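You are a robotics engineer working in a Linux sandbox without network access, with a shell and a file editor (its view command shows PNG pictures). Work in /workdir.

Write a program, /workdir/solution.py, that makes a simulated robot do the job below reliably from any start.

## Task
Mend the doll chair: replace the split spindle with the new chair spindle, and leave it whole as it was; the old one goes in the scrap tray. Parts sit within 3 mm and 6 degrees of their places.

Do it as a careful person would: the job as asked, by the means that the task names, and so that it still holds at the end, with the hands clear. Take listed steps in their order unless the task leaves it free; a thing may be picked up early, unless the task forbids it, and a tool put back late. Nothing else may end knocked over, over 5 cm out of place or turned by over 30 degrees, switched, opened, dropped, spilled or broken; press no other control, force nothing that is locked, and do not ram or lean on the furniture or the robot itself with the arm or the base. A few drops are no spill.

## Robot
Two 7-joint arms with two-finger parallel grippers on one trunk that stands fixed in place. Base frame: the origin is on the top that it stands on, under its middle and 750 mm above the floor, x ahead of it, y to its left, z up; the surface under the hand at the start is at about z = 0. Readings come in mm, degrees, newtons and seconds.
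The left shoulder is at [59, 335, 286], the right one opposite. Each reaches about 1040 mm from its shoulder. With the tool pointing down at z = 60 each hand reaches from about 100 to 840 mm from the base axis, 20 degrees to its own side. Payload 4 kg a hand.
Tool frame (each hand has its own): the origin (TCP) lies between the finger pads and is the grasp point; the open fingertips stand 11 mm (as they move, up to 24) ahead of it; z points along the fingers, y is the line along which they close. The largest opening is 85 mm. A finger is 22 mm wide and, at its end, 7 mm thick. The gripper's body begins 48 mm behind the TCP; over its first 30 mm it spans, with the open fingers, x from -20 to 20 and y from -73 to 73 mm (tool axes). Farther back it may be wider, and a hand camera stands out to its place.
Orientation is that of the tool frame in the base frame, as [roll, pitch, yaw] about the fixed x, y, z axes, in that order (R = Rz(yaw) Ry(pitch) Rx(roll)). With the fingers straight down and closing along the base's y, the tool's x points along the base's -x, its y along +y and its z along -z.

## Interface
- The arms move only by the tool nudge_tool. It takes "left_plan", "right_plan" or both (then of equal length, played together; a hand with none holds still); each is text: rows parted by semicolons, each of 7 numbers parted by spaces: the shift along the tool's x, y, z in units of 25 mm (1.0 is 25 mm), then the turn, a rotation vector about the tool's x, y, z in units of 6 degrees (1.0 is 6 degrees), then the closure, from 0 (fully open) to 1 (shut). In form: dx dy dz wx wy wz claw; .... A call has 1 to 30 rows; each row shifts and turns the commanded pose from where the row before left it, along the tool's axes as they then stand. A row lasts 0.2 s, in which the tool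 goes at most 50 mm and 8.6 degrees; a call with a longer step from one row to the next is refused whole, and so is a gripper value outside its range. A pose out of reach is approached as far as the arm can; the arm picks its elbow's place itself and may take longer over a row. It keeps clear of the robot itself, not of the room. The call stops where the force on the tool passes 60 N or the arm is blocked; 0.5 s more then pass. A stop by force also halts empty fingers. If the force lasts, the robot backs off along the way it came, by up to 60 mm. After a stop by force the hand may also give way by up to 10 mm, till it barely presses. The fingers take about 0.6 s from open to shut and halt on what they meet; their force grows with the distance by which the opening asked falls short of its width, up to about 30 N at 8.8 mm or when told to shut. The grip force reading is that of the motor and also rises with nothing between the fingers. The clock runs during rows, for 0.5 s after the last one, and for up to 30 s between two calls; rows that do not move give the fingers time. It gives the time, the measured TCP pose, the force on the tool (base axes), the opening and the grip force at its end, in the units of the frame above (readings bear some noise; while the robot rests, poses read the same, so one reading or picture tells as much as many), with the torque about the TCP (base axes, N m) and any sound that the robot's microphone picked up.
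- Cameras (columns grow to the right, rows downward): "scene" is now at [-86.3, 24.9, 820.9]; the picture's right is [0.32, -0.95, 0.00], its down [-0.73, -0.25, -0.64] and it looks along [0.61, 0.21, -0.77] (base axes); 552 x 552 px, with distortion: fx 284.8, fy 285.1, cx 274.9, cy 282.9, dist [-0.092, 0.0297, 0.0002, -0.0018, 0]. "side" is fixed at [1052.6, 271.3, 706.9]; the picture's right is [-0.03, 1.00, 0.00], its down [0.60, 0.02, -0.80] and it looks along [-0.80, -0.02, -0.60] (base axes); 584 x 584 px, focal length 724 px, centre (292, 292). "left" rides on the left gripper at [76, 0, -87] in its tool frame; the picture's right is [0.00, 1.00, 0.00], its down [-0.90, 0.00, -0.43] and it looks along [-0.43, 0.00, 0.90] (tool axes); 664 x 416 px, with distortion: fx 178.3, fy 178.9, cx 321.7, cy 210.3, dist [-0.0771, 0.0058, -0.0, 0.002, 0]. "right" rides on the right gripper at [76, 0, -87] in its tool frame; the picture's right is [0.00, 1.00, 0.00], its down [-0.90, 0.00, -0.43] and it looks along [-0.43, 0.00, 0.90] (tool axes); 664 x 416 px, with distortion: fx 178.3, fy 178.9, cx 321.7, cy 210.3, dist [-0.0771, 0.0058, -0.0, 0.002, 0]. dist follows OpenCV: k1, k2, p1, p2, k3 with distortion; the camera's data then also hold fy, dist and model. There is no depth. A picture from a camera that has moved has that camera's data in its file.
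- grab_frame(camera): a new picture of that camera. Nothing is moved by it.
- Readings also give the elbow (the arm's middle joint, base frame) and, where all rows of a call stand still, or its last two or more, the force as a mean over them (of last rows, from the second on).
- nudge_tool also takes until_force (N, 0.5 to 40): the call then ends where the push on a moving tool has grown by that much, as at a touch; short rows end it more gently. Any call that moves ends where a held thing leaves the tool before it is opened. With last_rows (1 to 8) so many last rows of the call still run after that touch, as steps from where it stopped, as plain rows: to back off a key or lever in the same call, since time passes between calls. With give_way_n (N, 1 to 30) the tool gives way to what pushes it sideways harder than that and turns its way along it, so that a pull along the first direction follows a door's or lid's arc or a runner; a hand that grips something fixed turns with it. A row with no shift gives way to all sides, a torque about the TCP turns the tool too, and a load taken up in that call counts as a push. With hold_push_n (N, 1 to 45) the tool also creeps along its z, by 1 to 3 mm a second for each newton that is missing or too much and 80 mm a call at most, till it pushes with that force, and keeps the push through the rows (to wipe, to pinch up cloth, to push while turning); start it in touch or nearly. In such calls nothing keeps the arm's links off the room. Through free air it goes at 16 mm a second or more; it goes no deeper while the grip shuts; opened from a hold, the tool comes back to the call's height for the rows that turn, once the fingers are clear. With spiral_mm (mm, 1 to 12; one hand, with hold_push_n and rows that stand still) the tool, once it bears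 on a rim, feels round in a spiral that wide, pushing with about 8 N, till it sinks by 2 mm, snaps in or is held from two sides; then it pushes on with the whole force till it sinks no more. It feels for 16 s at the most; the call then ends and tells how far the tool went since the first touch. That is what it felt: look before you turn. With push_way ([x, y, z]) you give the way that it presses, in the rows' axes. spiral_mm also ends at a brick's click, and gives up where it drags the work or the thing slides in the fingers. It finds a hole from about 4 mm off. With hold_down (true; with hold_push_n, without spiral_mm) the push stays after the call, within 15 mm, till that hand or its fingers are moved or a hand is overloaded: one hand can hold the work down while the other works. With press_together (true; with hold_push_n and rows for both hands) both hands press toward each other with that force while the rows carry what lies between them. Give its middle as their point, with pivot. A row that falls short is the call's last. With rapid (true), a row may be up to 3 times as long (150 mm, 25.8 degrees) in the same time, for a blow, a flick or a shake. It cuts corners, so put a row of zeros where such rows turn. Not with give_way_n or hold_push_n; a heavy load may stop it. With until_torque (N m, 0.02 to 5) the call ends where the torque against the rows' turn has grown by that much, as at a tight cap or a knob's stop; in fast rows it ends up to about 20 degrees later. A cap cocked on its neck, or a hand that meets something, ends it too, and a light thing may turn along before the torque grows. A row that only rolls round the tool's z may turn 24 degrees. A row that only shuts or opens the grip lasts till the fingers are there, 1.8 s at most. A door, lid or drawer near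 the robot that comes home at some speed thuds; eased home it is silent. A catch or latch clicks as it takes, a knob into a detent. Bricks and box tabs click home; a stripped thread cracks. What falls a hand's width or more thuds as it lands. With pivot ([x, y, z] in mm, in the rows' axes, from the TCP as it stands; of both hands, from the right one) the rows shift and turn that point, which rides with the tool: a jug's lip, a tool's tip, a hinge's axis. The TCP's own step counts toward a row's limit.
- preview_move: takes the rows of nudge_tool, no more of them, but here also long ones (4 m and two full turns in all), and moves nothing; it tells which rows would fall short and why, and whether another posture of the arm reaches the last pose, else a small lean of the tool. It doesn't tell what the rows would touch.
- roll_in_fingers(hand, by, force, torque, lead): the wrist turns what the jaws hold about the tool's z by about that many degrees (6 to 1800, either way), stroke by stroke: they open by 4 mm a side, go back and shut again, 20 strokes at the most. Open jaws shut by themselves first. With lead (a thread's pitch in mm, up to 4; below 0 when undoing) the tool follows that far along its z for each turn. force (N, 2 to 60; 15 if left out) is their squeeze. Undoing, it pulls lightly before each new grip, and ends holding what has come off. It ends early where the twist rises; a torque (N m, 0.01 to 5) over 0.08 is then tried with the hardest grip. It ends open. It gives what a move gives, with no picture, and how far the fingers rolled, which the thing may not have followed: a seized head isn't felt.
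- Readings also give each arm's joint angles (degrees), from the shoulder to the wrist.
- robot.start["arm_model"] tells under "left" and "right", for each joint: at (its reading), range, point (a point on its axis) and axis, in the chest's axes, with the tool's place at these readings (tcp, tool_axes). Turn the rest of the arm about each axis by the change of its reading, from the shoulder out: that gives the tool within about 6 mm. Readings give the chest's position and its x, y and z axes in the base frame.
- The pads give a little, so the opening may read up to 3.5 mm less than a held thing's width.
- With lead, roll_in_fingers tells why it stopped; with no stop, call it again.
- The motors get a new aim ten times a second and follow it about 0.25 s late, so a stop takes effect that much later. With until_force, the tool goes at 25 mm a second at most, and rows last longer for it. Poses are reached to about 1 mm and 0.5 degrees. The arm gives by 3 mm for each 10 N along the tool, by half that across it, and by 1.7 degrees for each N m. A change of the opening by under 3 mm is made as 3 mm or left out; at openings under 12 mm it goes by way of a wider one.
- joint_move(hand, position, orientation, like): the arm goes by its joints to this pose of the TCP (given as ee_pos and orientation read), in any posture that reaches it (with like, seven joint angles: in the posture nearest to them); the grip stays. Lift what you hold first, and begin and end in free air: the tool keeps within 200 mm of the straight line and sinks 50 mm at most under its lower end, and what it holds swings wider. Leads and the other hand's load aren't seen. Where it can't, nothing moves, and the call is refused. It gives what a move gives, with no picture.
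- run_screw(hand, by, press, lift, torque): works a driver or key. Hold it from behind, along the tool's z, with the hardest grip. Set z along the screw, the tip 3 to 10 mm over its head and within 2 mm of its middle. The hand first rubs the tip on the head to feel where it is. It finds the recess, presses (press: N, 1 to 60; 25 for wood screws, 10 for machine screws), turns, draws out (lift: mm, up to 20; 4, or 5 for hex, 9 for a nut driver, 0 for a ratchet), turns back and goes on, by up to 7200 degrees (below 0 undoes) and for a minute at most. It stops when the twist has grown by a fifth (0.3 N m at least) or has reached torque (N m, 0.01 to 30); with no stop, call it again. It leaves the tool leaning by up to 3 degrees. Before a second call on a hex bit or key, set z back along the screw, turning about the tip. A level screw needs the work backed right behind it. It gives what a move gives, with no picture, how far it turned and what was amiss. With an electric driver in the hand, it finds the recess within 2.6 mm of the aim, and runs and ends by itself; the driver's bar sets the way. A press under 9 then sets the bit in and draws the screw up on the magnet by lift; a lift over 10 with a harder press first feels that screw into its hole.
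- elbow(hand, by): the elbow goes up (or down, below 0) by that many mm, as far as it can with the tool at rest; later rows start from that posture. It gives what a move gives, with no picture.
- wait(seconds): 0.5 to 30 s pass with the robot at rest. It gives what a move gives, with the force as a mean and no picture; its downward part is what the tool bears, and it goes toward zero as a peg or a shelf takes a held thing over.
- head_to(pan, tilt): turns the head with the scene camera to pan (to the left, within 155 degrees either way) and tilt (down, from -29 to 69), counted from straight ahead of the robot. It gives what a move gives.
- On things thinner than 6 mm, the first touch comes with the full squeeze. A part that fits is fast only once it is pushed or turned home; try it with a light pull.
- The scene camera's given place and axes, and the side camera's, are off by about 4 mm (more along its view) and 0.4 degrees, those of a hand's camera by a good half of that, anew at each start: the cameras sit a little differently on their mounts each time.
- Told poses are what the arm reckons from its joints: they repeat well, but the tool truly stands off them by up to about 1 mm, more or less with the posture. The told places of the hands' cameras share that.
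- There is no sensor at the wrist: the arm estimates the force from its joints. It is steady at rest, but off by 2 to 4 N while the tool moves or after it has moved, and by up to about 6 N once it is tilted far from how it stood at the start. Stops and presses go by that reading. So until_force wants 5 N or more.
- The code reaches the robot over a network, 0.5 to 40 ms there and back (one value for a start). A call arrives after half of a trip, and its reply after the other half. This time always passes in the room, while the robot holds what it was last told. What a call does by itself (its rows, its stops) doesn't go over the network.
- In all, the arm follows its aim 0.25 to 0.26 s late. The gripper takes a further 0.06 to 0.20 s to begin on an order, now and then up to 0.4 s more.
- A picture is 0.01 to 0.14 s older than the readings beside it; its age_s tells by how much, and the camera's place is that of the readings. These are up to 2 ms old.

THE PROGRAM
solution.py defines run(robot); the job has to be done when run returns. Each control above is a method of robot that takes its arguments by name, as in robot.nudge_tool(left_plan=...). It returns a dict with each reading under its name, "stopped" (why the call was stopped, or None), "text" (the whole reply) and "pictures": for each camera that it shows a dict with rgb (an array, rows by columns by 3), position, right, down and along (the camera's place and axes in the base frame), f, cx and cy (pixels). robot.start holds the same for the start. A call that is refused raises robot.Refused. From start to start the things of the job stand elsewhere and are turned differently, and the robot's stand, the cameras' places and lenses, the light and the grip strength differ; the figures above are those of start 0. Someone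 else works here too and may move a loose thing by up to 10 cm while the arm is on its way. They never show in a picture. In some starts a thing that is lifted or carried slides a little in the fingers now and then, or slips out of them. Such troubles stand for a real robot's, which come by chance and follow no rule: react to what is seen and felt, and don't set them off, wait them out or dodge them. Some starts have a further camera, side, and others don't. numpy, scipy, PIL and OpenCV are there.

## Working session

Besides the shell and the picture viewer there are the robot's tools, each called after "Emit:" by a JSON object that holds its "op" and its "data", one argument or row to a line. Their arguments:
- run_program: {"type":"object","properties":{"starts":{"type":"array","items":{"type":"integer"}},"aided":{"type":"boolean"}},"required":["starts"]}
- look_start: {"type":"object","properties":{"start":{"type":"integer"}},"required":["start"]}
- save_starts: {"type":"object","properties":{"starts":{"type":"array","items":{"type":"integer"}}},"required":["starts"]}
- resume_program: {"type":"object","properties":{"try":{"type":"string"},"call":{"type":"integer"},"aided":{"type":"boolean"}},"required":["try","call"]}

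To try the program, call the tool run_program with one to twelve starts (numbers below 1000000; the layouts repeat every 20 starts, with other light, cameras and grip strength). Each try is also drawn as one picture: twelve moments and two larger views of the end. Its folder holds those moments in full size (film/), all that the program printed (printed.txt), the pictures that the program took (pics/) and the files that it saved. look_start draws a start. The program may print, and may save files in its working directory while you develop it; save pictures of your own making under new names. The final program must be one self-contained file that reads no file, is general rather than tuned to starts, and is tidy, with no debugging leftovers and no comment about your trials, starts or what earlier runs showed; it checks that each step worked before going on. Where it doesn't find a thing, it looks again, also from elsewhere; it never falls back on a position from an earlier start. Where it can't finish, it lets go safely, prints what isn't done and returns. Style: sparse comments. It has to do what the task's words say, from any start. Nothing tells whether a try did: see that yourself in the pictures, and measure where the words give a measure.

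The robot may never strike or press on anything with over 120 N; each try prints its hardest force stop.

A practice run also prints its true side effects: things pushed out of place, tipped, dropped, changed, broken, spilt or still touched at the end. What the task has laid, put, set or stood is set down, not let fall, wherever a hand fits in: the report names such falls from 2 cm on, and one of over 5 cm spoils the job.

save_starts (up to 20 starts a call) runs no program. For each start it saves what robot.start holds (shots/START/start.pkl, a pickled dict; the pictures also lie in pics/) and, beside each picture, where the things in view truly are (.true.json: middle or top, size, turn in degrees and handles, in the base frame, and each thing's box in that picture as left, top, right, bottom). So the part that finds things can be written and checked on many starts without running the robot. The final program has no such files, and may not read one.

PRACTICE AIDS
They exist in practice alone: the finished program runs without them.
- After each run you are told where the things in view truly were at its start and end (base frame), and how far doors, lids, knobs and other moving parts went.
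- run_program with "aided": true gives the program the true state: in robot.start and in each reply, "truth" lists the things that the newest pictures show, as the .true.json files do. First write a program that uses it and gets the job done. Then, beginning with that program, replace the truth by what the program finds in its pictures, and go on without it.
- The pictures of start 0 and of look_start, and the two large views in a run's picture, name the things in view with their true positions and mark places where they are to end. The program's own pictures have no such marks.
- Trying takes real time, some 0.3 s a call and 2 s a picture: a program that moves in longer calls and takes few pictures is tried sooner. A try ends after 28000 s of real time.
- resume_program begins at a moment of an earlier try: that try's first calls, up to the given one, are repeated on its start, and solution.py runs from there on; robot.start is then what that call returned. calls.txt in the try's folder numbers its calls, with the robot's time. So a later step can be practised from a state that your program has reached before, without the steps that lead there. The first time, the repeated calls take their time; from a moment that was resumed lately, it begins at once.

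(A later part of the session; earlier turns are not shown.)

```bash
cd /workdir/dev; cat 30_motion.py 40_plan.py
```

```text
SHOULDERS = {"left": np.array([59.0, 335.0, 286.0]), "right": np.array([59.0, -335.0, 286.0])}
UPPER_ARM, FOREARM, HAND, WIDEST, MOST_ROLL = 420.0, 314.0, 310.0, 85.3, 155.0
CLUTTER = 110.0  # ways keep above this where they can, for whatever else stands on the table


class Trouble(Exception):
    """A step went wrong; the job goes on from what is seen next."""


class Bump(Trouble):
    """An arm ran into something."""


def aimed(heading, tilt=0.0, roll=0.0):
    """Tool axes whose fingers lean by tilt toward heading; roll 0 has the camera on that side."""
    return spin("z", heading) @ spin("y", 180 - tilt) @ spin("z", 180 + roll)


def backed(tool, distance):
    return tool @ Pose(-distance * UP)


@functools.cache
def hand_balls(opening):
    """Spheres, in tool axes, round the hand from its wrist to just short of the fingertips."""
    balls = [chain([0, 0, -95], [0, 0, -135], 41), chain([0, 0, -170], [0, 0, -HAND], 50),
             chain([0, -25, -68], [0, 25, -68], 22), chain([45, 0, -112], [82, 0, -98], 23),
             chain([50, -25, -160], [50, 25, -160], 30), chain([-41, 0, -92], [-41, 0, -112], 16)]
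    for side in (-1, 1):
        root = [0, side * (opening / 2 + 12), fingertip(opening) - 45]
        balls += [chain([0, side * (opening / 2 + 3), fingertip(opening) - 25], root, 12),
                  chain(root, [0, side * (54 + opening / 12), -62], 14)]
    return np.vstack(balls)


def finger_ends(opening):
    """Points on the edges of both fingers' ends, as spheres of no size."""
    return np.array([[x, side * (opening / 2 + y), fingertip(opening) - back, 0] for x in (-11, 0, 11)
                     for side in (-1, 1) for y, back in ((0, 0), (7, 0), (0, 12), (10, 12))])


def cheapest_way(tolls, first, last):
    """The cells of a grid from first to last that cost least, or None."""
    steps = {step: np.hypot(*step) for step in itertools.product((-1, 0, 1), repeat=2) if any(step)}
    tolls = np.pad(tolls, 1, constant_values=np.inf)
    costs, way = np.full(tolls.shape, np.inf), [np.add(first, 1)]
    costs[tuple(np.add(last, 1))] = 0
    for _ in range(2 * sum(tolls.shape)):
        costs = np.min([costs] + [np.roll(costs, step, (0, 1)) + tolls * far for step, far in steps.items()], 0)
    if np.isinf(costs[tuple(way[0])]):
        return None
    while costs[here := tuple(way[-1])]:
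        way.append(way[-1] + min(steps, key=lambda step: costs[tuple(way[-1] + step)] + tolls[here] * steps[step]))
    return [tuple(cell - 1) for cell in way]


class Arm:
    def __init__(self, robot, side, readings):
        self.robot, self.side, self.readings = robot, side, readings
        self.shoulder = SHOULDERS[side]
        self.aim, self.claw, self.heard = self.pose, 0.0, ""

    @property
    def pose(self):
        turn = Rotation.from_euler("xyz", self.readings[self.side + "_orientation"], degrees=True)
        return Pose(self.readings[self.side + "_ee_pos"], turn.as_matrix())

    @property
    def opening(self):
        return self.readings[self.side + "_grip_width"]

    @property
    def force(self):
        return np.array(self.readings[self.side + "_force"])

    def heading(self, point):
        return bearing(point - self.shoulder)

    def joints(self, pose):
        """Elbow and wrist for a tool pose, taking the elbow at its highest."""
        wrist = pose(-HAND * UP)
        span = norm(wrist - self.shoulder)
        way = (wrist - self.shoulder) / span
        along = min((UPPER_ARM ** 2 - FOREARM ** 2 + span ** 2) / (2 * span), UPPER_ARM)
        rise = (UP - way[2] * way) / np.sqrt(1 - way[2] ** 2)
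        return self.shoulder + along * way + np.sqrt(UPPER_ARM ** 2 - along ** 2) * rise, wrist

    def posture(self, pose):
        """The seven joint angles that go with joints()."""
        elbow, wrist = self.joints(pose)
        heading = self.heading(wrist)
        upper, fore = (bearing([link[2], link @ flat(heading)]) for link in (elbow - self.shoulder, wrist - elbow))
        hand = (spin("z", heading) @ spin("y", fore)).T @ pose.R @ spin("z", 180)
        fifth = wrap(bearing(hand[:, 2]), 180)
        hand = spin("z", -fifth) @ hand
        sixth, seventh = bearing(hand[[2, 0], 2]), bearing(hand[1, [1, 0]])
        mirror = np.sign(self.shoulder[1])
        return [-heading * mirror, upper, 0.0, fore - upper, fifth * mirror, sixth, seventh * mirror]

    def roll(self, pose):
        """About the last joint's angle, which cannot pass 180."""
        x, y, _ = flat(self.heading(pose(-HAND * UP)) + 90) @ pose.R
        return bearing([-y, -x])

    def slack(self, pose):
        """How far a pose is inside the arm's range; a degree counts as a millimetre."""
        elbow, wrist = self.joints(pose)
        span = wrist - self.shoulder
        bend = np.degrees(np.arccos(np.clip(pose.R[:, 2] @ (wrist - elbow) / FOREARM, -1, 1)))
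        return min(725 - norm(span), norm(span) - 255, norm(span[:2]) - 110, 115 - bend,
                   MOST_ROLL - abs(self.roll(pose)))

    def within_reach(self, pose, heights):
        """The pose with those axes, at one of those heights, that is nearest and in easy reach."""
        outward = flat(self.heading(pose(-HAND * UP)))
        spots = [Pose([*(pose.p + shift * outward)[:2], z], pose.R) for z in heights for shift in range(-300, 301, 20)]
        return max(spots, key=lambda spot: 10 * min(self.slack(spot), 8) + min(self.slack(spot), 30)
                   - norm((spot.p - pose.p)[:2]) / 5 + spot.p[2] / 2)

    def balls(self, pose=None, opening=None):
        """Spheres round the whole arm, as it stands or as it would for a tool pose."""
        elbow, wrist = self.joints(pose or self.pose)
        if pose is None:
            pose, opening, elbow = self.pose, self.opening, self.readings[self.side + "_elbow"]
        return np.vstack([placed(pose, hand_balls(round(opening))), chain(wrist, elbow, 52),
                          chain(elbow, self.shoulder, 58),
                          chain(self.shoulder, self.shoulder * [1, 1, 0], 58)])

    def route(self, start, goal, stride=40.0, turn=8.4):
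        """Poses along the straight line, rolling the way round that the last joint allows."""
        rolled = self.roll(start)
        if abs(rolled) > MOST_ROLL:
            rolled += 360 * round((self.readings[self.side + "_joint angles"][6] * np.sign(self.shoulder[1]) - rolled) / 360)
        axis = np.cross(start.R[:, 2], goal.R[:, 2])
        swing = axis / (norm(axis) + 1e-12) * angle(start.R[:, 2], goal.R[:, 2])
        twist = bearing(((Rotation.from_rotvec(swing, degrees=True).as_matrix() @ start.R).T @ goal.R)[:, 0])
        if abs(twist) > 10:
            twist += 360 * round((self.roll(goal) - rolled - twist) / 360)
        count = int(max(norm(goal.p - start.p) / stride, np.hypot(norm(swing), twist) / turn)) + 1
        shares = np.linspace(0, 1, count + 1)[:, None]
        swings, twists = (Rotation.from_rotvec(shares * way, degrees=True).as_matrix() for way in (swing, twist * UP))
        return [Pose(start.p + share * (goal.p - start.p), axes) for share, axes in zip(shares, swings @ start.R @ twists)]

    def plan(self, poses):
        rows = []
        for here, there in itertools.pairwise(poses):
            step = here.inv() @ there
            turn = Rotation.from_matrix(step.R).as_rotvec(degrees=True)
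            rows.append(" ".join(f"{value:.4f}" for value in (*step.p / 25, *turn / 6, self.claw)))
        return {self.side + "_plan": ";".join(rows)}

    def can_pass(self, *stops):
        poses = [self.aim]
        for stop in stops:
            poses += self.route(poses[-1], stop, 100, 25)[1:]
        return "fall short" not in self.robot.preview_move(**self.plan(poses[:31]))["text"]

    def play(self, poses, **options):
        """Run through the poses. Tells whether the arm was stopped on the way."""
        self.heard = ""
        for first in range(0, len(poses) - 1, 30):
            reply = self.robot.nudge_tool(**self.plan(poses[first:first + 31]), **options)
            self.readings.update(reply)
            self.heard += "".join(re.findall(r"heard:.*", reply["text"]))
            if reply["stopped"] or "as far as the arm can" in reply["text"]:
                self.aim = self.pose
                if not reply["stopped"]:
                    raise Trouble(f"the {self.side} arm does not reach that far")
                if not options:
                    raise Bump(f"the {self.side} arm was stopped")
                return True
        self.aim = poses[-1]
        return False

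    def relax(self):
        """Count the next rows from where the hand is, if that is not where it was told to be."""
        distance, turn = self.aim.gap(self.pose)
        if distance > 1.5 or turn > 0.6:
            self.aim = self.pose

    def move(self, goal, stride=40.0):
        """Go through free air."""
        self.relax()
        self.strain(goal, stride)

    def strain(self, goal, stride):
        """Shift the aim, even though the hand may be held back."""
        self.play(self.route(self.aim, goal, stride))

    def travel(self, goal, room, cargo):
        """Go to goal along the straight line, at heights that are clear and within reach."""
        self.relax()
        start, body = self.aim, np.vstack([hand_balls(round(self.opening)), cargo])
        if max(start.gap(goal)) < 8:
            return self.move(goal, 20.0)
        low, high = sorted([start.p[2], goal.p[2]])
        levels = np.r_[np.linspace(low, high, int((high - low) / 15) + 2), np.arange(high + 15, 500, 15)]
        line = self.route(start.moved(-start.p[2] * UP), goal.moved(-goal.p[2] * UP), 15)
        poses = [[pose.moved(level * UP) for level in levels] for pose in line]
        balls = np.array([[placed(pose, body) for pose in column] for column in poses])
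        free = np.array([room(column) for column in balls])
        slack = np.array([[self.slack(pose) for pose in column] for column in poses])
        ends = [(column, np.argmin(np.abs(levels - pose.p[2]))) for column, pose in ((0, start), (len(line) - 1, goal))]
        tolls = 1 + np.maximum(5 - free / 5, 0) ** 2 + np.maximum(2 - slack / 5, 0) ** 2
        tolls += 10 * (np.min(balls[..., 2] - balls[..., 3], -1) < CLUTTER)
        for margin in free - 2, slack:
            tolls[margin < min(0, *(margin[end] - 1 for end in ends))] = np.inf
        way = cheapest_way(tolls, *ends)
        if way is None:
            raise Trouble(f"the {self.side} hand has no free way")
        rows = [start]
        for count, cell in enumerate(way[1:], 1):
            if count % 2 == 0 or free[cell] < 30 or cell == way[-1]:
                rows += self.route(rows[-1], poses[cell[0]][cell[1]], np.clip(free[cell], 8, 45))[1:]
        self.play(rows)

    def swing(self, goal):
        """Go by the joints, which keeps the shoulder from winding up as the tool's lean changes."""
        orientation = Rotation.from_matrix(goal.R).as_euler("xyz", degrees=True)
        try:
            reply = self.robot.joint_move(hand=self.side, position=goal.p.tolist(), orientation=orientation.tolist(),
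                                          like=np.array(self.posture(goal)).tolist())
        except self.robot.Refused:
            return
        self.readings.update(reply)
        self.aim = self.pose if reply["stopped"] else goal
        if reply["stopped"]:
            raise Bump(f"the {self.side} arm was stopped")

    def settle(self, goal, within=0.5):
        """Go there and make up for the joints' friction."""
        self.move(goal, 20.0)
        for _ in range(3):
            distance, turn = self.pose.gap(goal)
            if distance < within and turn < 0.3:
                break
            self.aim = self.pose
            self.move(goal)

    def feel(self, goal, force, stride):
        """Go toward goal till something is met. Tells whether it was."""
        return self.play(self.route(self.aim, goal, stride), until_force=force)

    def grip(self, opening):
        claw = float(np.clip(1 - opening / WIDEST, 0, 1))
        if claw != self.claw:
            self.claw = claw
            self.play([self.aim] * 2)


SEAT_TOP, RAIL_TOP, CHAIR_TOP, TRAY_FLOOR = 103.0, 231.0, 254.0, 5.0
BACK = 46.0  # how far short of a grasp the hand stops to look
ALL_ROUND = [spin("z", yaw) for yaw in range(0, 360, 15)]
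PECKS = sorted(itertools.product((0, 2.2, -2.2, 4.4, -4.4), (0, 2, -2)), key=lambda peck: np.hypot(*peck))


@dataclass(eq=False)
class Site:
    """A place for a part, in the frame of the thing that bears it."""
    carrier: Thing
    point: tuple
    stances: list
    depth: float = 0.0  # how far the part slides in or on
    tolerance: tuple = (4, 4, 6)
    hover: float = 14.0

    def pose(self, stance=None):
        return self.carrier.pose @ Pose(self.point, self.stances[0] if stance is None else stance)

    def holds(self, pose):
        local = self.carrier.pose.inv() @ pose
        return (np.all(np.abs(local.p - self.point) < self.tolerance)
                and abs(angle(local.R[:, 2], UP) - angle(self.stances[0][:, 2], UP)) < 25)


class Part(Thing):
    """A loose part. Its grasps are tool poses in its own frame, each with how poor a hold it is."""

    def __init__(self, name, shape, width, opening, grasps, origin, home, park):
        super().__init__(name, shape)
        self.width, self.opening, self.grasps = width, opening, grasps
        self.sites = self.origin, self.home, self.park = origin, home, park
        self.site, self.carrier, self.local, self.lost = origin, origin.carrier, Pose(origin.point), False
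        self.fast, self.misses, self.mirages = False, 0, []
        self.rise = max(site.depth for site in self.sites) + 14

    def stances(self):
        """The frames that describe it equally well as it is now, each with y level."""
        pose = self.pose
        if not self.shape.round:
            return [pose]
        if pose.lean < 30:
            return [pose @ Pose(R=turn) for turn in ALL_ROUND]
        level = spin("z", bearing(UP @ pose.R))
        ends = [np.eye(3)] + [spin("y", 180)] * (self.shape is not FINIAL)
        return [pose @ Pose(R=level @ end @ spin("z", turn)) for end in ends for turn in (0, 180)]

    def rests(self, floor):
        """The ways in which it may come to rest on a level top."""
        if not self.shape.round:
            return [upright(0, 0, floor + self.shape.half[2])]
        lying = Pose((floor + self.shape.half[0]) * UP, spin("y", 90))
        return [upright(0, 0, floor + self.shape.half[2])] * (self.shape is FINIAL) + [lying]


def grasp_list(height, *grasps):
    """From (pitch, where the gripped point lies across and ahead in the tool, flaw), both ways round."""
    found = []
    for (pitch, across, ahead, flaw), sign in itertools.product(grasps, (1, -1)):
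        axes = aimed(0, sign * pitch) if pitch else aimed(90 - 90 * sign)
        found.append((Pose(height * UP - axes @ [sign * across, 0, ahead], axes), flaw))
    return found


FINIAL_GRASPS = grasp_list(0, (0, 0, 15.5, 0), (45, 0, 21.5, 40))
RAIL_GRASPS = grasp_list(0, (0, 0, 18, 0))
NEW_GRASPS = grasp_list(48, (0, 0, 8, 0), (45, 7, 20, 40))
SPLIT_GRASPS = grasp_list(48, (55, 0, 14, 0), (47, 0, 14, 3), (40, 0, 14, 6), (33, 0, 14, 9), (90, 0, 19.5, 30))


def plan_hold(left, right, chair, room, finials):
    """Poses for the right hand to press the chair down, best first, with stances to take the finials in."""
    grips = [[(stance, np.vstack([left.balls(tool, 40), left.balls(backed(tool, BACK), 40)]))
              for stance in finial.stances()[::3] if left.slack(tool := stance @ FINIAL_GRASPS[0][0]) > 12]
             for finial in finials]
    corners, found = finger_ends(0)[:, :3], []
    spots = [(-45, SEAT_TOP), (-58, SEAT_TOP), (-72, SEAT_TOP), (-85, SEAT_TOP), (0, RAIL_TOP)]
    for (v, z), swing, tilt, roll in itertools.product(
            spots, range(-60, 61, 10), (35, 45, 55, 65), range(-120, 121, 30)):
        spot = chair([0, v, z])
        axes = aimed(right.heading(spot) + swing, tilt, roll)
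        reach = corners @ axes.T
        tool = Pose(spot - reach[reach[:, 2] < reach[:, 2].min() + 1].mean(0), axes)
        slack = right.slack(tool)
        if slack < 5 or not all(grips):
            continue
        hand = placed(tool, hand_balls(0))
        free = room(hand[hand[:, 3] > 12])
        if free < 6 or room(hand) < 0:
            continue
        balls = right.balls(tool, 0)
        chosen = [max(((clearance(balls, near), grip) for grip, near in side), key=lambda pair: pair[0])
                  for side in grips]
        apart = min(gap for gap, _ in chosen)
        lever = min(v + 100, 50)
        score = min(free, 20) + min(apart, 40) + min(slack, 40) / 2 + 0.6 * lever - abs(tilt - 45) / 5 - abs(swing) / 10
        found.append((score, tool, [grip for _, grip in chosen]))
    return [entry[1:] for entry in sorted(found, key=lambda entry: -entry[0])]
```

```bash
cd /workdir/dev; cat 50_scene.py 90_dev.py lib.py
```

```text
SURE, LIKELY = 0.28, 0.15  # the support that shows a thing at a new place, and where it is expected
RIGHT_REST = Pose([400, -190, 430], aimed(20))
WORK_AREA = SHOULDERS["left"] * [1, 1, 0] + 400 * flat(22)


class Scene:
    """The robot, the things of the job as last measured, and the ways of measuring them."""

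    def __init__(self, robot):
        self.robot, self.readings = robot, dict(robot.start)
        self.left, self.right = (Arm(robot, side, self.readings) for side in ("left", "right"))
        self.mount, self.table = Pose(), None
        self.chair = chair = Thing("chair", (SEAT, upright(0, -50, 95.5)),
                                   *[(POST, upright(u, 0, 173)) for u in (-60, 60)],
                                   *[(SPINDLE, upright(u, 0, 154)) for u in (-30, 30)])
        self.tray = Thing("scrap tray", (TRAY, upright(0, 0, 15)))
        self.holder = Thing("spindle holder", (HOLDER, upright(0, 0, 10)), (HOLDER_TOP, upright(0, 0, 19.2)))
        self.bottle = Thing("oil bottle", *BOTTLE)
        self.fixtures = [self.chair, self.tray, self.holder, self.bottle]

        self.finials = []
        for side in (-1, 1):
            peg = Site(chair, (side * 60, 0, 242.5), ALL_ROUND, depth=12)
            park = Site(chair, (side * 45, -71, SEAT_TOP + 11.5), ALL_ROUND, tolerance=(8, 8, 6))
            self.finials.append(Part("finial", FINIAL, 20, 38, FINIAL_GRASPS, peg, peg, park))
            self.finials[-1].fast = True
        top = Site(chair, (0, 0, 218), ALL_ROUND[:1], depth=38, hover=12)
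        park = Site(chair, (0, -102, SEAT_TOP + 13), ALL_ROUND[:1], tolerance=(12, 8, 6), hover=30)
        self.rail = Part("crest rail", RAIL, 20, 36, RAIL_GRASPS, top, top, park)
        self.socket = Site(chair, (0, 0, 154), [spin("z", yaw) for yaw in range(30, 360, 60)], depth=12)
        laid = [spin("z", yaw + skew) @ spin("y", 84) @ spin("z", roll)
                for yaw in (90, -90) for skew in (0, 12, -12) for roll in (0, 180)]
        scrap = Site(self.tray, (0, 0, 20), laid, tolerance=(36, 30, 15), hover=100)
        stand = Site(self.holder, (0, 0, 71), ALL_ROUND, depth=12)
        self.split = Part("split spindle", SPLIT, 12, 20, SPLIT_GRASPS, self.socket, scrap, scrap)
        self.new = Part("new spindle", SPINDLE, 12, 22, NEW_GRASPS, stand, self.socket, stand)
        self.parts = [*self.finials, self.rail, self.split, self.new]

    @property
    def things(self):
        """All whose place is known."""
        every = self.fixtures + self.parts
        return [thing for thing in every if not any(other.lost and thing.rides(other) for other in every)]

    @property
    def held(self):
        return next((part for part in self.parts if part.carrier is self.left), None)

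    def bodies(self, but=None):
        things = [thing for thing in self.things if thing is not self.held and not thing.rides(but)]
        legs = [(LEGS, self.chair.pose @ upright(0, -50, 44))] * (self.chair in things)
        return [body for thing in things for body in thing.bodies()] + legs

    def room(self, but=None, arm=None):
        """A function that tells how far spheres keep from the table, the things and the given arm."""
        bodies = [(shape, pose.inv()) for shape, pose in self.bodies(but)]
        others = arm.balls() if arm else None

        def free(balls):
            points = balls[..., :3]
            nearest = np.min([points[..., 2]] + [shape.distance(into(points)) for shape, into in bodies], 0)
            return np.minimum(np.min(nearest - balls[..., 3], -1), clearance(balls, others) if arm else np.inf)
        return free

    def go(self, goal):
        """Take the left hand, with what it holds, to a pose."""
        left, room = self.left, self.room(arm=self.right)
        cargo = placed(self.held.local, self.held.shape.balls()) if self.held else np.zeros((0, 4))
        if angle(left.aim.R[:, 2], goal.R[:, 2]) > 20:
            left.travel(left.within_reach(left.aim, (400, 430)), room, cargo)
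            left.swing(left.within_reach(goal, (400, 430)))
        left.travel(goal, room, cargo)

    def look(self):
        self.readings.update(self.robot.wait(seconds=0.5))
        self.check_grip()
        picture = self.robot.grab_frame(camera="left")["pictures"]["left"]
        view = View(picture, (self.left.pose, self.left.opening), self.right.balls(), self.mount)
        view.balance(self.table, self.bodies())
        self.table = view.table
        return view

    def check_grip(self):
        part = self.held
        if part and self.left.opening < part.width / 2:
            part.put(part.pose)
            part.lost = True
            raise Trouble(f"the {part.name} slipped out of the fingers")

    def spread(self, thing):
        """How far a thing may have strayed since it was last measured."""
        if thing is self.held:
            return np.array([2.0, 0.7, 1.5, 0.5, thing.shape.half.max() / 25, 0.3])
        if thing in self.parts and thing.site and thing.site.depth:
            return np.array([0.7, 0.7, 0.3, 0.5, 0.5, 0.2])
        return sliding(thing.pose, 4.0)

    def confirm(self, *things, needed=None):
        """Measure things in a new picture; search for any of the needed that isn't where it was."""
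        views = [self.look()]
        before = [thing.local for thing in things]
        fit(views, self.things, {thing: self.spread(thing) for thing in things}, (4, 2.5, 1.5))
        for thing, local in zip(things, before):
            if thing is self.held:
                self.measure_held(views, local)
            elif support(views, self.things, thing) < (LIKELY if thing in self.parts else SURE):
                thing.local = local
                if thing in (needed or things):
                    return self.find(thing, views)

    def measure_held(self, views, local):
        """Try whether the held part has slid or swung further than a plain fit follows."""
        part = self.held
        tries = [(support(views, self.things, part) + 0.06, part.local)]
        slides = [Pose([x, 0, z]) for x, z in ((5, 0), (-5, 0), (0, 6))]
        for slip in slides + [Pose(R=spin("y", k * self.spread(part)[4])) for k in (-3, -1.5, 1.5, 3)]:
            part.local = slip @ local
            fit(views, self.things, {part: self.spread(part)}, (3, 1.5))
            tries.append((support(views, self.things, part), part.local))
        part.local = max(tries, key=lambda entry: entry[0])[1]

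    def vantages(self, middle, height):
        """Go to one place after another from which the table round middle is seen, and look."""
        left = self.left
        for aside, out in (-22, 0), (22, 0), (0, 130), (0, -130), (-55, 0), (55, 0):
            heading = np.clip(left.heading(middle) + aside, -40, 120)
            radius = norm((middle - left.shoulder)[:2]) - 70 + out
            spot = Pose(left.shoulder + max(radius, 150) * flat(heading), aimed(heading, 10))
            spot = left.within_reach(spot, [height])
            if clearance(left.balls(spot, WIDEST), self.right.balls()) > 15:
                self.go(spot)
                yield self.look()

    def guesses(self, views, thing, middle, reach):
        """Poses worth a closer check, each with what the thing would rest on."""
        if thing not in self.parts:
            thing.put(Pose())
            bodies = [body for other in self.things if other.rides(thing) for body in other.bodies()]
            step = 4 if thing in (self.chair, self.tray) else 3
            return [(pose, None) for pose in sweep(views, bodies, self.bodies(thing), middle, reach, step, 4)]
        found = [(site.pose(), site.carrier) for site in set(thing.sites) if site.depth
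                 and not any(other.site is site for other in self.parts if other is not thing)]
        tops = [(None, 0.0, Pose(middle), [reach, reach]),
                (self.chair, SEAT_TOP, self.chair.pose @ upright(0, -50), SEAT.half[:2]),
                (self.tray, TRAY_FLOOR, self.tray.pose, TRAY.half[:2])]
        room, others = self.room(but=thing), self.bodies(thing)
        for carrier, floor, centre, half in tops:
            for rest in thing.rests(floor):
                for spot in sweep(views, [(thing.shape, rest)], others, centre.p, max(half), 2.5, 4):
                    pose = spot @ rest
                    if not thing.shape.round and abs(wrap(pose.yaw - self.chair.pose.yaw)) > 90:
                        pose = pose @ upright(0, 0, 0, 180)
                    core = placed(pose, thing.shape.balls()) * [1, 1, 1, 0]
                    if (np.all(np.abs(centre.inv()(pose.p)[:2]) < half) and room(core) > 2
                            and any(view.sees(core[:, :3], others).mean() > 0.6 for view in views)
                            and all(norm(pose.p - mirage) > 10 for mirage in thing.mirages)):
                        found.append((pose, carrier))
        return found

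    def detect(self, views, thing, middle, reach):
        """Put a thing where the pictures bear it out best. Tells whether they do so well enough."""
        before = thing.carrier, thing.local, thing.lost
        guesses = [(thing.pose, thing.carrier)] * (not thing.lost)
        bonus = [SURE - LIKELY if thing in self.parts else 0] * len(guesses)
        thing.lost, tries = False, []
        for pose, carrier in guesses + self.guesses(views, thing, middle, reach):
            thing.put(pose, carrier)
            fit(views, self.things, {thing: sliding(pose, 8.0)}, (4, 3, 2, 1.5))
            tries.append((support(views, self.things, thing) + sum(bonus), carrier, thing.local))
            bonus = []
        score, thing.carrier, thing.local = max(tries, key=lambda entry: entry[0], default=(0, None, None))
        if score < SURE:
            thing.carrier, thing.local, thing.lost = before
        elif thing in self.parts:
            thing.site = next((site for site in thing.sites if site.holds(thing.pose)), None)
        return score >= SURE

    def find(self, thing, views, middle=None):
        """Search in the given pictures, then in more from other places, nearby first.

        A part that shows nowhere else is taken to be where it was last felt.
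        """
        reach = 500 if middle is not None else 250 if thing.lost else 140
        middle = thing.pose.p if middle is None else middle
        if len(views) > 1 and self.detect(views, thing, middle, reach):
            return
        for count, view in enumerate(self.vantages(middle, 380 if thing in self.parts else 470)):
            views.append(view)
            if count and self.detect(views, thing, middle, min(reach + 80 * (count - 1), 500)):
                return
        if thing.lost or thing not in self.parts:
            raise Trouble(f"the {thing.name} was not found")

    def survey(self):
        """Find the chair, the camera's true seat on the hand, the tray and the new spindle."""
        left, chair = self.left, self.chair
        self.right.claw = 1.0
        self.right.move(RIGHT_REST)
        for thing in self.fixtures:
            thing.lost = True
        views = []
        self.find(chair, views, WORK_AREA)
        left.grip(40)
        for turn in (110, 0, -110):
            heading = left.heading(chair.pose.p) + turn
            self.go(left.within_reach(Pose(chair.pose([0, -20, 0]) - 45 * flat(heading), aimed(heading)), [320]))
            views.append(self.look())
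        fit(views, self.things, {chair: sliding(chair.pose, 10)}, (8, 5, 3, 2, 1.5, 1.5), np.repeat([2.0, 0.3], 3))
        if min(support([view], self.things, chair) for view in views[-3:]) < SURE:
            raise Trouble("the pictures of the chair don't agree")
        self.mount = views[0].told.inv() @ views[0].camera
        self.spot_split(views)
        for thing in self.tray, self.holder:
            self.find(thing, views, WORK_AREA)
        self.detect(views, self.bottle, self.tray.pose.p, 350)

    def spot_split(self, views):
        """The split spindle is the darkest of the three."""
        places, lightness = (-30, 0, 30), []
        for u in places:
            points = self.chair.pose([[u, 0, z] for z in range(120, 190, 4)])
            others = [body for body in self.bodies() if norm(body[1].p - self.chair.pose([u, 0, 154])) > 10]
            tones = [view.sample(view.tone, view.project(points[view.sees(points, others)])) - view.table
                     for view in views]
            lightness.append(np.vstack(tones).mean() if any(map(len, tones)) else np.inf)
        split = places[np.argmin(lightness)]
        self.chair.pieces[3:] = [(SPINDLE, upright(u, 0, 154)) for u in places if u != split]
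        self.socket.point = (split, 0, 154)
        self.split.local = Pose(self.socket.point)


import pickle, builtins, time, traceback
_print = builtins.print
def log(*a):
    with open('log.txt', 'a') as f: _print(*a, file=f)
def print(*a):
    _print(*a); log('!!', *a)
np.set_printoptions(precision=1, suppress=True, linewidth=200)
TRUE = {'finial': 'walnut finial', 'new spindle': 'chair spindle', 'chair': 'doll chair'}
class Spy:
    def __init__(self, robot):
        self.r, self.start, self.Refused, self.truth, self.pic, self.n = robot, robot.start, robot.Refused, [], None, 0
    def __getattr__(self, name):
        def call(**k):
            self.n += 1
            try: r = getattr(self.r, name)(**k)
            except self.Refused as e:
                log('      # refused', name, e); raise
            if name == 'grab_frame': self.truth, self.pic = r.get('truth') or [], r['pictures']['left']
            else:
                tail = [x for x in r['text'].split('\n') if not re.match(r'(t:|left_|right_|chest|head pan|left joints|right joints|stops so|every row)', x)]
                if tail: log('      #', self.n, r.get('t'), name[:5], ' | '.join(tail).replace('the force on the tool changed by as much as was asked', 'touch').split('; the commanded')[0][:200])
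            return r
        return call
class Dev(Job):
    shots = []
    def state(self):
        every = [self.chair, self.tray, self.holder, *self.parts, self.bottle]
        return [(t.local.p, t.local.R, 'left' if t.carrier is self.left else every.index(t.carrier) if t.carrier else None, t.lost,
                 t.sites.index(t.site) if getattr(t, 'site', None) else None) for t in every]
    def look(self):
        v = super().look()
        self.shots.append(dict(tag=self.tag, pic=self.robot.pic, truth=self.robot.truth, state=self.state(), mount=(self.mount.p, self.mount.R), table=v.table, n=self.robot.n,
                               readings={k: x for k, x in self.readings.items() if k.startswith(('left', 'right'))}))
        self.view = v
        return v
    def error(self, t):
        p = t.pose([0, -50, 122] if t is self.chair else [0, 0, 15] if t is self.tray else [0, 0, 10] if t is self.holder else [0, 0, 45] if t is self.bottle else [0, 0, 0])
        c = [np.array(x['centre']) - p for x in self.robot.truth if x['name'] == TRUE.get(t.name, t.name) and 'centre' in x]
        return min(c, key=norm) if c else ''
    def confirm(self, *things, **kw):
        before = [t.pose if t is not self.held else t.local for t in things]; self.tag = 'confirm ' + ','.join(t.name for t in things)
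        k = len(self.shots)
        try: super().confirm(*things, **kw)
        finally:
            if len(self.shots) > k:
                self.shots[k]['after'] = self.state(); self.shots[k]['things'] = [[self.chair, self.tray, self.holder, *self.parts, self.bottle].index(t) for t in things]
                log('   ', k, *[f"{t.name[:5]}{'*' * (t is self.held)} s{support([self.view], self.things, t):.2f} d{'%.1f/%.1f' % b.gap(t.pose if t is not self.held else t.local)} e{self.error(t)}" for t, b in zip(things, before)])
    def detect(self, views, thing, *a):
        t0 = time.process_time(); ok = super().detect(views, thing, *a)
        log('  ? detect', thing.name, len(views), ok, ok and round(support(views, self.things, thing), 2), thing.pose.p, round(thing.pose.lean), 'e', self.error(thing), f'{time.process_time() - t0:.0f}s')
        return ok
    def step(self, part, site):
        log('step', self.robot.n, self.readings['t'], part.name, 'held' * (part is self.held), '->', site.point, 'w', self.left.opening, np.round(self.readings['left_joint angles']).astype(int))
        super().step(part, site)
    def press(self, force, unloaded):
        super().press(force, unloaded); log('  press', self.right.force - unloaded, self.right.pose.p)
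def run(robot):
    job = Dev(Spy(robot)); job.tag = 'survey'
    try:
        hook(job); job.mend(); job.withdraw(); job.report()
    except Exception:
        log(traceback.format_exc()); raise
    finally:
        log('end', job.robot.n, job.readings['t'], 'cpu', round(time.process_time()), 'mount', job.mount.p); pickle.dump(job.shots, open('shots.pkl', 'wb'))
def hook(job): pass
import os
for f in('10_geometry.py','20_vision.py','30_motion.py','40_plan.py','50_scene.py','60_job.py','overlay.py','data.py'): exec(open('/workdir/dev/'+f).read())
np.set_printoptions(precision=2,suppress=True,linewidth=200)
RUNS=sorted(glob.glob('/workdir/runs/015_start0')+glob.glob('/workdir/runs/016_*')+glob.glob('/workdir/runs/018_*'))
def shots(run): return pickle.load(open(run+'/shots.pkl','rb'))
def lab(im,t):
    im=np.ascontiguousarray(im); cv2.putText(im,t,(4,14),0,.5,(255,255,0),1); return im
def track(run):
    """yield (shot, view, dict name->list of (shape,pose)) using the truth"""
    mem={}
    for s in shots(run):
        g={}
        for t in s['truth'] or []: g.setdefault(t['name'],[]).append(t)
        mem.update(g)
        if not all(k in mem for k in('doll chair','chair scrap')): continue
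        c=mem['doll chair'][0]; C=upright(*c['centre'][:2],0,c['yaw'])@upright(0,50)
        W={'seat':[(SEAT,C@upright(0,-50,95.5))],'post':[(POST,C@upright(u,0,173)) for u in(-60,60)]}
        def P(t): return Pose(t['centre'],spin('z',t['yaw'])@(spin('y',90) if t.get('tilt',0)>60 else np.eye(3)))
        for n,sh in(('chair spindle',SPINDLE),('split spindle',SPLIT),('crest rail',RAIL),('walnut finial',FINIAL),('spindle holder',HOLDER)):
            W[n]=[(sh,P(t)) for t in g.get(n,[])]
        t=mem['chair scrap'][0]; W['tray']=[(TRAY,upright(*t['top'][:2],15,t['yaw']))]
        R=s['readings']; ra=Arm(None,'right',R)
        v=View(s['pic'],(pose_of(R,'left'),R['left_grip_width']),ra.balls())
        yield s,v,W,C
def view_of(s,mount=None):
    R=s['readings']; return View(s['pic'],(pose_of(R,'left'),R['left_grip_width']),Arm(None,'right',R).balls(),mount)
def world():
    W={}
    W['chair']=c=Thing('chair',(SEAT,upright(0,-50,95.5)),*[(POST,upright(u,0,173)) for u in(-60,60)],*[(SPINDLE,upright(u,0,154)) for u in(-30,30)])
    W['tray']=Thing('tray',(TRAY,upright(0,0,15))); W['holder']=Thing('holder',(HOLDER,upright(0,0,10)),(HOLDER_TOP,upright(0,0,19.2)))
    for n,sh,car,p in(('split',SPLIT,c,(0,0,154)),('rail',RAIL,c,(0,0,218)),('f0',FINIAL,c,(-60,0,242.5)),('f1',FINIAL,c,(60,0,242.5)),('new',SPINDLE,W['holder'],(0,0,71))):
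        W[n]=t=Thing(n,sh); t.carrier,t.local=car,upright(*p)
    return W
def known(W): return [t for t in W.values() if all(x.local is not None for x in W.values() if t.rides(x))]
def true_layout(T):
    g=lambda n:[t for t in T if t['name']==n]
    C,t,h=layout(T); 
    pts=[(C.inv()(x['centre']),x['centre']) for n in('chair spindle','split spindle','walnut finial','crest rail') for x in g(n) if x['centre'][2]>140]
    A=np.array([[30*round(l[0]/30),0] for l,p in pts]+[[0,-50]]); B=np.array([p[:2] for l,p in pts]+[g('doll chair')[0]['centre'][:2]])
    a,b=A-A.mean(0),B-B.mean(0); yaw=np.degrees(np.arctan2((a[:,0]*b[:,1]-a[:,1]*b[:,0]).sum(),(a*b).sum()))
    yaw=C.yaw+np.clip(wrap(yaw-C.yaw),-.5,.5)
    return dict(chair=upright(*(B.mean(0)-spin('z',yaw)[:2,:2]@A.mean(0)),0,yaw),tray=upright(*t.p[:2],0,t.yaw),holder=upright(*h.p[:2],0,h.yaw))
def show(v,things,chosen,k=5,pad=14,reach=1.5,size=None):
    E=list(evidence(v,things,chosen,reach)); 
    if not E: return np.zeros((50,50,3),np.uint8)
    a=np.vstack([v.project(e[1]) for e in E]); x0,y0=np.maximum(a.min(0)-pad,0).astype(int); x1,y1=(a.max(0)+pad).astype(int)
    if size: k=min(size/(x1-x0),size/(y1-y0))
    im=cv2.resize((v.rgb-12).astype(np.uint8)[y0:y1,x0:x1],None,fx=k,fy=k,interpolation=cv2.INTER_CUBIC)
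    for o,P,n,sh,su in E:
        for q,nn,d,w in zip(v.project(P),n,sh,su):
            f=lambda q:tuple(np.round((q-[x0,y0]+.5)*k-.5).astype(int).tolist())
            col=(0,200,0) if w>.5 else (0,0,255) if w>.2 else (255,0,255)
            cv2.circle(im,f(q),1,col,-1); 
            if w>.2: cv2.line(im,f(q),f(q+d*nn),col,1)
    return im
class Fake:
    def __init__(s,R): s.start=R
def scene_of(s,key='state'):
    """rebuild the Job and View of a dev shot"""
    j=Job(Fake(s['readings'])); every=[j.chair,j.tray,j.holder,*j.parts,j.bottle]
    for t,(p,R,c,lost,site) in zip(every,s.get(key) or s['state']):
        t.local=Pose(p,R); t.carrier=j.left if c=='left' else None if c is None else every[c]; t.lost=lost
        if hasattr(t,'sites'): t.site=None if site is None else t.sites[site]
    j.mount=Pose(*s['mount']); v=view_of(s,j.mount); v.table=j.table=s['table']
    return j,v,every
```

```bash
cd /workdir/dev; cat 60_job.py; cat sm.py slips2.py e1.py b1.py; ls /workdir /workdir/tries 2>/dev/null | head -80
```

```text
class Job(Scene):
    def merit(self, tool, part, room, rise):
        """How good a tool pose is for gripping or letting go; below 0 it touches or is out of reach."""
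        slack = min(self.left.slack(pose) for pose in (tool, backed(tool, BACK), tool.moved(rise * UP)))
        if slack < -5:
            return 20 * slack
        free = room(placed(tool, hand_balls(part.opening)))
        ends = room(placed(tool, finger_ends(part.opening)))
        faults = min(free, 0) + min(slack, 0) + min(ends - 1, 0)
        merit = 10 + min(free, 20) + min(slack, 40) / 2 + 20 * faults - self.left.aim.gap(tool)[1] / 40
        # From the chair's front the pale spindle shows against the table, not against the pale seat.
        return merit - 12 * (part is self.new) * tool.R[:, 0] @ self.chair.pose.R[:, 1]

    def best_stance(self, part, stances, grasp, rise):
        room = self.room(but=part, arm=self.right)
        return max(((self.merit(stance @ grasp, part, room, rise), stance) for stance in stances),
                   key=lambda entry: entry[0])

    def approach(self, aim, *things):
        """Go to the pose that aim() gives, measure things from there and make up for the difference."""
        goal, part = aim(), self.held
        stops = [(goal, things)]
        far = norm((goal.p - self.left.aim.p)[:2]) > 140 and goal.lean < 20
        if things[0] is self.chair and (far or part is self.new):
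            height = CHAIR_TOP + 20 + (part.local.p[2] + part.shape.half[2] if part else 25)
            above = self.left.within_reach(goal, [max(height, goal.p[2] + 20)])
            stops = [(above, things), (goal, things[:1] if part is self.new else things)]
        for stop, measured in stops:
            self.go(stop)
            self.confirm(*measured)
            distance, turn = aim().gap(goal)
            if distance > 15 or turn > 12:
                raise Trouble(f"the {things[-1].name} or what bears it has moved")
        if self.left.aim.gap(goal)[0] > 5:
            self.go(aim())

    def seize(self, part, stance, grasp):
        """Close the fingers on a part."""
        left, site = self.left, part.site
        part.put(stance, part.carrier)
        left.grip(part.opening)
        self.approach(lambda: backed(part.pose @ grasp, BACK), *filter(None, (part.carrier, part)))
        if part.site is not site:
            raise Trouble(f"the {part.name} is not where it was")
        tool = part.pose @ grasp
        left.settle(backed(tool, BACK - 8), 1.0)
        if not left.feel(tool, 9, 4) or left.pose.gap(tool)[0] < 3:
            left.settle(tool)
            left.grip(0)
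            if abs(left.opening - part.width) < 3:
                part.carrier, part.local, part.site = left, grasp.inv(), None
                return
            if left.opening < 3 and not site:
                part.mirages.append(part.pose.p)
                part.lost = True
            left.grip(part.opening)
        left.move(backed(left.pose, BACK), 20)
        raise Trouble(f"the {part.name} could not be gripped")

    def release(self, part, site, pose):
        self.left.grip(part.opening)
        part.put(pose, site.carrier)
        part.site = site
        self.left.move(backed(self.left.aim, BACK), 20)

    def take(self, part, site):
        """Grip a part in a way that also suits the site it goes to, and lift it clear."""
        options = []
        for grasp, flaw in part.grasps:
            here, stance = self.best_stance(part, part.stances(), grasp, part.rise)
            there, _ = self.best_stance(part, map(site.pose, site.stances), grasp, site.depth + site.hover)
            options.append((here + there + 3 * min(here, there, 0) - flaw, min(here, there), stance, grasp))
        _, merit, stance, grasp = max(options, key=lambda entry: entry[0])
        if merit < -40:
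            raise Trouble(f"the {part.name} lies where it can't be taken")
        was = part.site
        self.seize(part, stance, grasp)
        start, lying = self.left.aim, part.pose
        stuck = self.left.feel(start.moved(part.rise * UP), 12, 4)
        self.check_grip()
        if stuck and was:
            self.left.feel(start, 8, 2)
            self.release(part, was, lying)
            raise Trouble(f"the {part.name} is stuck")
        self.confirm(part)

    def put(self, part, site):
        """Set the held part down at a site and let go."""
        left, hover = self.left, site.depth + site.hover
        stance = self.best_stance(part, map(site.pose, site.stances), part.local.inv(), hover)[1]
        place = site.carrier.pose.inv() @ stance

        def aim():
            return site.carrier.pose @ place @ part.local.inv()

        self.approach(lambda: aim().moved(hover * UP), site.carrier, part)
        goal, pose = aim(), site.carrier.pose @ place
        left.move(goal.moved(hover * UP))
        if site.depth:
            self.thread(part, goal, site.depth)
        else:
            left.settle(goal.moved(min(hover, 30) * UP), 1.0)
            left.feel(goal.moved(-5 * UP), 7, 1.5)
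            self.check_grip()
            if left.pose.p[2] - goal.p[2] > 13:
                left.move(goal.moved(hover * UP), 10)
                raise Trouble(f"something is in the way of the {part.name}")
        if part in self.finials and site is part.home:
            self.snap(part)
        if site.carrier is self.tray:
            pose = upright(*pose.p[:2], 0, bearing(pose.R[:, 2])) @ part.rests(TRAY_FLOOR)[-1]
        self.release(part, site, pose)
        self.confirm(site.carrier, part, needed=[part])

    def thread(self, part, goal, depth):
        """Lower the held part into its hole or onto its pegs, trying a few places round the aim."""
        left, heights = self.left, []
        for peck in PECKS[:1] + PECKS[1 + part.misses % 3 * 4:][:4]:
            tool = goal.moved(spin("z", goal.yaw) @ [*peck, 0])
            left.settle(tool.moved((depth + 6) * UP), 0.4)
            left.feel(tool.moved(-5 * UP), 7, 1.5 if depth > 20 else 1.0)
            self.check_grip()
            heights.append(left.pose.p[2] - goal.p[2])
            if heights[-1] < 6:
                part.misses = 0
                return
            left.move(left.pose.moved(max(depth + 6 - heights[-1], 5) * UP), 10)
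        part.misses += 1
        # A rim met early tells that the part stands further out of the fingers than was seen.
        part.put(part.pose.moved(-np.clip(max(heights) - depth, 0, 10) * UP), left)
        raise Trouble(f"the {part.name} does not go into its place")

    def snap(self, finial):
        """Push the held finial home on its peg."""
        left = self.left
        start = left.pose
        for force in (20, 35):
            if "snap" in left.heard:
                break
            left.feel(start.moved(-force * 0.8 * UP), force, 1.0)
        finial.fast = "snap" in left.heard
        left.move(left.pose.moved(0.5 * UP))

    @contextlib.contextmanager
    def hand_on_chair(self, finials):
        """Bring the right hand onto the chair and away again. Gives stances to take the finials in."""
        left, right, chair = self.left, self.right, self.chair
        heading = left.heading(chair.pose.p)
        aside = chair.pose.p - 70 * flat(heading) + 50 * flat(heading + 90)
        self.go(left.within_reach(Pose(aside, aimed(heading)), [340]))
        for hold, stances in plan_hold(left, right, chair.pose, self.room(), finials)[:12]:
            near = backed(hold.moved(40 * UP), 110)
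            way = [Pose([*backed(near, 40).p[:2], max(340, near.p[2])], hold.R), near, hold.moved(25 * UP)]
            if right.can_pass(*way, hold):
                break
        else:
            raise Trouble("the right hand can't reach the chair")
        planned, passed = chair.pose, [RIGHT_REST]
        try:
            for stop in way:
                if stop is way[-1]:
                    self.confirm(chair)
                    if max(chair.pose.gap(planned)) > 4:
                        raise Trouble("the chair has moved")
                right.move(stop)
                passed.append(stop)
            right.settle(hold.moved(4 * UP), 1.0)
            yield [planned.inv() @ stance for stance in stances]
        finally:
            right.strain(passed.pop(), 10)
            for stop in reversed(passed):
                right.move(stop)

    def press(self, force, unloaded):
        """Sink the right hand till it pushes that hard. Its aim goes inward, as the arm gives outward."""
        right = self.right
        for _ in range(10):
            if (right.force - unloaded)[2] > force:
                return
            right.strain(right.aim.moved(-5 * UP - 1.2 * flat(right.heading(right.aim.p))), 1.5)
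        raise Trouble("the right hand does not bear on the chair")

    def loosen(self):
        """Pop the finials while the chair is held down, and leave them loose on their pegs."""
        left, finials = self.left, [finial for finial in self.finials if finial.fast]
        with self.hand_on_chair(finials) as stances:
            unloaded = self.right.force
            self.press(15, unloaded)
            for finial, stance in zip(finials, stances):
                self.seize(finial, self.chair.pose @ stance, FINIAL_GRASPS[0][0])
                start = left.aim
                for lift in range(2, 20, 2):
                    if lift == 10:
                        self.press(30, unloaded)
                    left.strain(start.moved(lift * UP), 1.0)
                    if "pop" in left.heard:
                        break
                popped = "pop" in left.heard
                left.feel(start.moved(2 * UP), 7, 1.0)
                finial.fast = not popped or "snap" in left.heard
                self.release(finial, finial.home, (self.chair.pose @ stance).moved(1.5 * UP))
                if finial.fast:
                    raise Trouble("a finial does not come off")

    def next_move(self):
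        """The part to move next and where to, or None when all are in place."""
        finials = sorted(self.finials, key=lambda finial: finial is not self.held)
        if self.new.site is self.socket:
            moves = [(part, part.home) for part in (self.split, self.rail, *finials)]
        else:
            moves = [(part, part.park) for part in (*finials, self.rail, self.split)] + [(self.new, self.socket)]
        for part, site in moves:
            if part.site is not site or (part in finials and site is part.home and not part.fast):
                return part, part.park if part in finials and part.local.lean > 25 else site
        return None

    def step(self, part, site):
        if part.lost:
            self.left.grip(40)
            self.find(part, [])
        elif part is self.held:
            self.put(part, site)
        elif part.site is site:
            grasp = FINIAL_GRASPS[0][0]
            stance = self.best_stance(part, part.stances(), grasp, 0)[1]
            self.seize(part, stance, grasp)
            self.snap(part)
            self.release(part, site, stance)
            if not part.fast:
                raise Trouble("a finial does not snap on")
        elif any(finial.fast for finial in self.finials) and site is part.park and part is not self.split:
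            self.loosen()
        else:
            self.take(part, site)

    def recover(self):
        """Lift the hand away from what it ran into, and see where the chair stands now."""
        self.left.feel(self.left.aim.moved(40 * UP), 12, 4)
        self.find(self.chair, [])

    def mend(self):
        """Work till all is in place or too much has gone wrong."""
        chores, troubles = [self.survey], 0
        for _ in range(80):
            try:
                if chores:
                    chores[0]()
                    chores.pop(0)
                elif move := self.next_move():
                    self.step(*move)
                else:
                    return
            except (Trouble, self.robot.Refused) as trouble:
                print("Trouble:", trouble)
                troubles += 5 if isinstance(trouble, Bump) else 1
                if troubles > 14:
                    return
                if isinstance(trouble, Bump) and not chores:
                    chores.append(self.recover)
                with contextlib.suppress(Trouble):
                    self.check_grip()

    def withdraw(self):
        """Set down whatever is still held, and lift the hands clear."""
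        left, part = self.left, self.held
        with contextlib.suppress(Trouble, self.robot.Refused):
            if part:
                self.put(part, part.park)
        with contextlib.suppress(Trouble, self.robot.Refused):
            if self.held:
                left.feel(left.aim.moved(-left.aim.p[2] * UP), 7, 3)
                left.grip(part.opening)
                part.put(part.pose)
                left.move(backed(left.aim, BACK), 20)
            self.go(left.within_reach(left.aim, [400]))

    def report(self):
        for part in self.parts:
            if part.site is not part.home:
                print(f"Not done: the {part.name} is not in its place.")
            elif part in self.finials and not part.fast:
                print("Not done: a finial is not snapped on.")


def run(robot):
    job = Job(robot)
    job.mend()
    job.withdraw()
    job.report()
"""summary of dev logs: sm.py 022"""
import sys,glob,re,numpy as np
for d in sorted(glob.glob(f'/workdir/runs/{sys.argv[1]}_*'),key=lambda d:int(d.split('start')[1])):
    try: L=open(d+'/log.txt').read().split('\n')
    except Exception as e: print(d,e); continue
    low={}; out=[]; touches=0; step=''
    for l in L+['step']:
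        if l.startswith('step'):
            if touches>2: out.append(f'   {touches} touches in {step}')
            touches=0; step=l[:60]
        if '#' in l and 'touch' in l and 'snap' not in l: touches+=1
        elif l.startswith('!!') or 'Traceback' in l or 'Error' in l or ('? detect' in l and step) or ('#' in l and not re.search('pop|snap|touch',l)): out.append(l[:170])
        for n,h,s,dd,da in re.findall(r'(\w[\w ]{3}\w)(\*?) s([\d.]+) d([\d.]+)/([\d.]+)',l):
            low[n+h]=min(low.get(n+h,9),float(s))
            if float(dd)>3 or float(da)>2.5: out.append(l[:170])
    print(d[-12:].split('_')[1],[l for l in L if l.startswith('end')][-1:],' '.join(f'{k[:3]}{"*"*(k[-1]=="*")}{v:.2f}'.replace('0.','.') for k,v in low.items()))
    prev=None
    for o in out[:int(sys.argv[2]) if len(sys.argv)>2 else 12]:
        if o!=prev: print('   ',o)
        prev=o
exec(open('lib.py').read())
import sys
TRUE = {'finial': 'walnut finial', 'new spindle': 'chair spindle', 'chair': 'doll chair'}
for run in sorted(sum([glob.glob(f'/workdir/runs/{a}_*') for a in sys.argv[1:]],[])):
    prev=None
    for k,s in enumerate(shots(run)):
        j,v,E=scene_of(s) 
        if not j.held: prev=None; continue
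        c=[x for x in s['truth'] if x['name']==TRUE.get(j.held.name,j.held.name)]
        if not c: continue
        c=min(c,key=lambda x:norm(x['centre']-j.held.pose.p)); l=j.left.pose.inv()(c['centre'])
        if prev is None: prev=j.held.local.p
        dt=wrap(c['tilt'],180)-j.held.pose.lean
        if norm(l-prev)>3.2: print(run[-11:],k,j.held.name,s['tag'],'slid',(l-prev).round(),'tilt',c['tilt'],round(j.held.pose.lean),'w',s['readings']['left_grip_width'])
        prev=l
# supports: present vs absent
exec(open('lib.py').read())
import sys,collections
rng=np.random.default_rng(0); D=collections.defaultdict(list)
for run in sorted(glob.glob('/workdir/runs/02[23]_*')):
    if run.endswith('022_start24'): continue
    for k,s in enumerate(shots(run)):
        if 'after' not in s: continue
        j,v,E=scene_of(s)
        for i in s['things']:
            t=E[i]
            if t is j.held: continue
            b=t.local; fit([v],j.things,{t:j.spread(t)},(4,2.5,1.5)); good=t.local
            key=t.name+(str(t.sites.index(t.site)) if getattr(t,'site',None) else '')
            D[key,'present'].append(support([v],j.things,t))
            for _ in range(2):
                t.put(t.pose.moved(flat(rng.uniform(0,360))*rng.uniform(20,70)),t.carrier)
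                fit([v],j.things,{t:j.spread(t)},(4,2.5,1.5)); D[key,'absent'].append(support([v],j.things,t)); t.local=good
for key in sorted({k for k,_ in D}):
    print(f'{key:16}',len(D[key,'present']),np.percentile(D[key,'present'],[0,3,10,50]).round(2),' absent',np.percentile(D[key,'absent'],[50,90,97,100]).round(2))
exec(open('lib.py').read())
import sys
for run in sorted(glob.glob('/workdir/runs/02[23]_*'))[int(sys.argv[1])::2]:
    S=shots(run); k0=next(k for k,s in enumerate(S) if s['tag']!='survey'); j,_,E=scene_of(S[k0]); j.bottle.lost=True
    V=[]
    for s in S[k0-5:k0]:
        v=view_of(s,j.mount); v.table=s['table']; V.append(v)
    b=[t for s in S[:5] for t in s['truth'] if t['name']=='oil bottle'][0]['centre']; j.bottle.lost=False; out=[]
    for pose,_ in j.guesses(V,j.bottle,j.tray.pose.p,350):
        j.bottle.put(pose); d0=norm(pose.p[:2]-b[:2]); fit(V,j.things,{j.bottle:sliding(pose,8.)},(4,3,2,1.5)); out.append(f"{d0:.0f}>{norm(j.bottle.pose.p[:2]-b[:2]):.0f}:{support(V,j.things,j.bottle):.2f}")
    print(run[-11:],round(norm(j.tray.pose.p[:2]-b[:2])),out)
/workdir:
dev
pics
runs
shots
solution.py
start0
tools_dump.py
```

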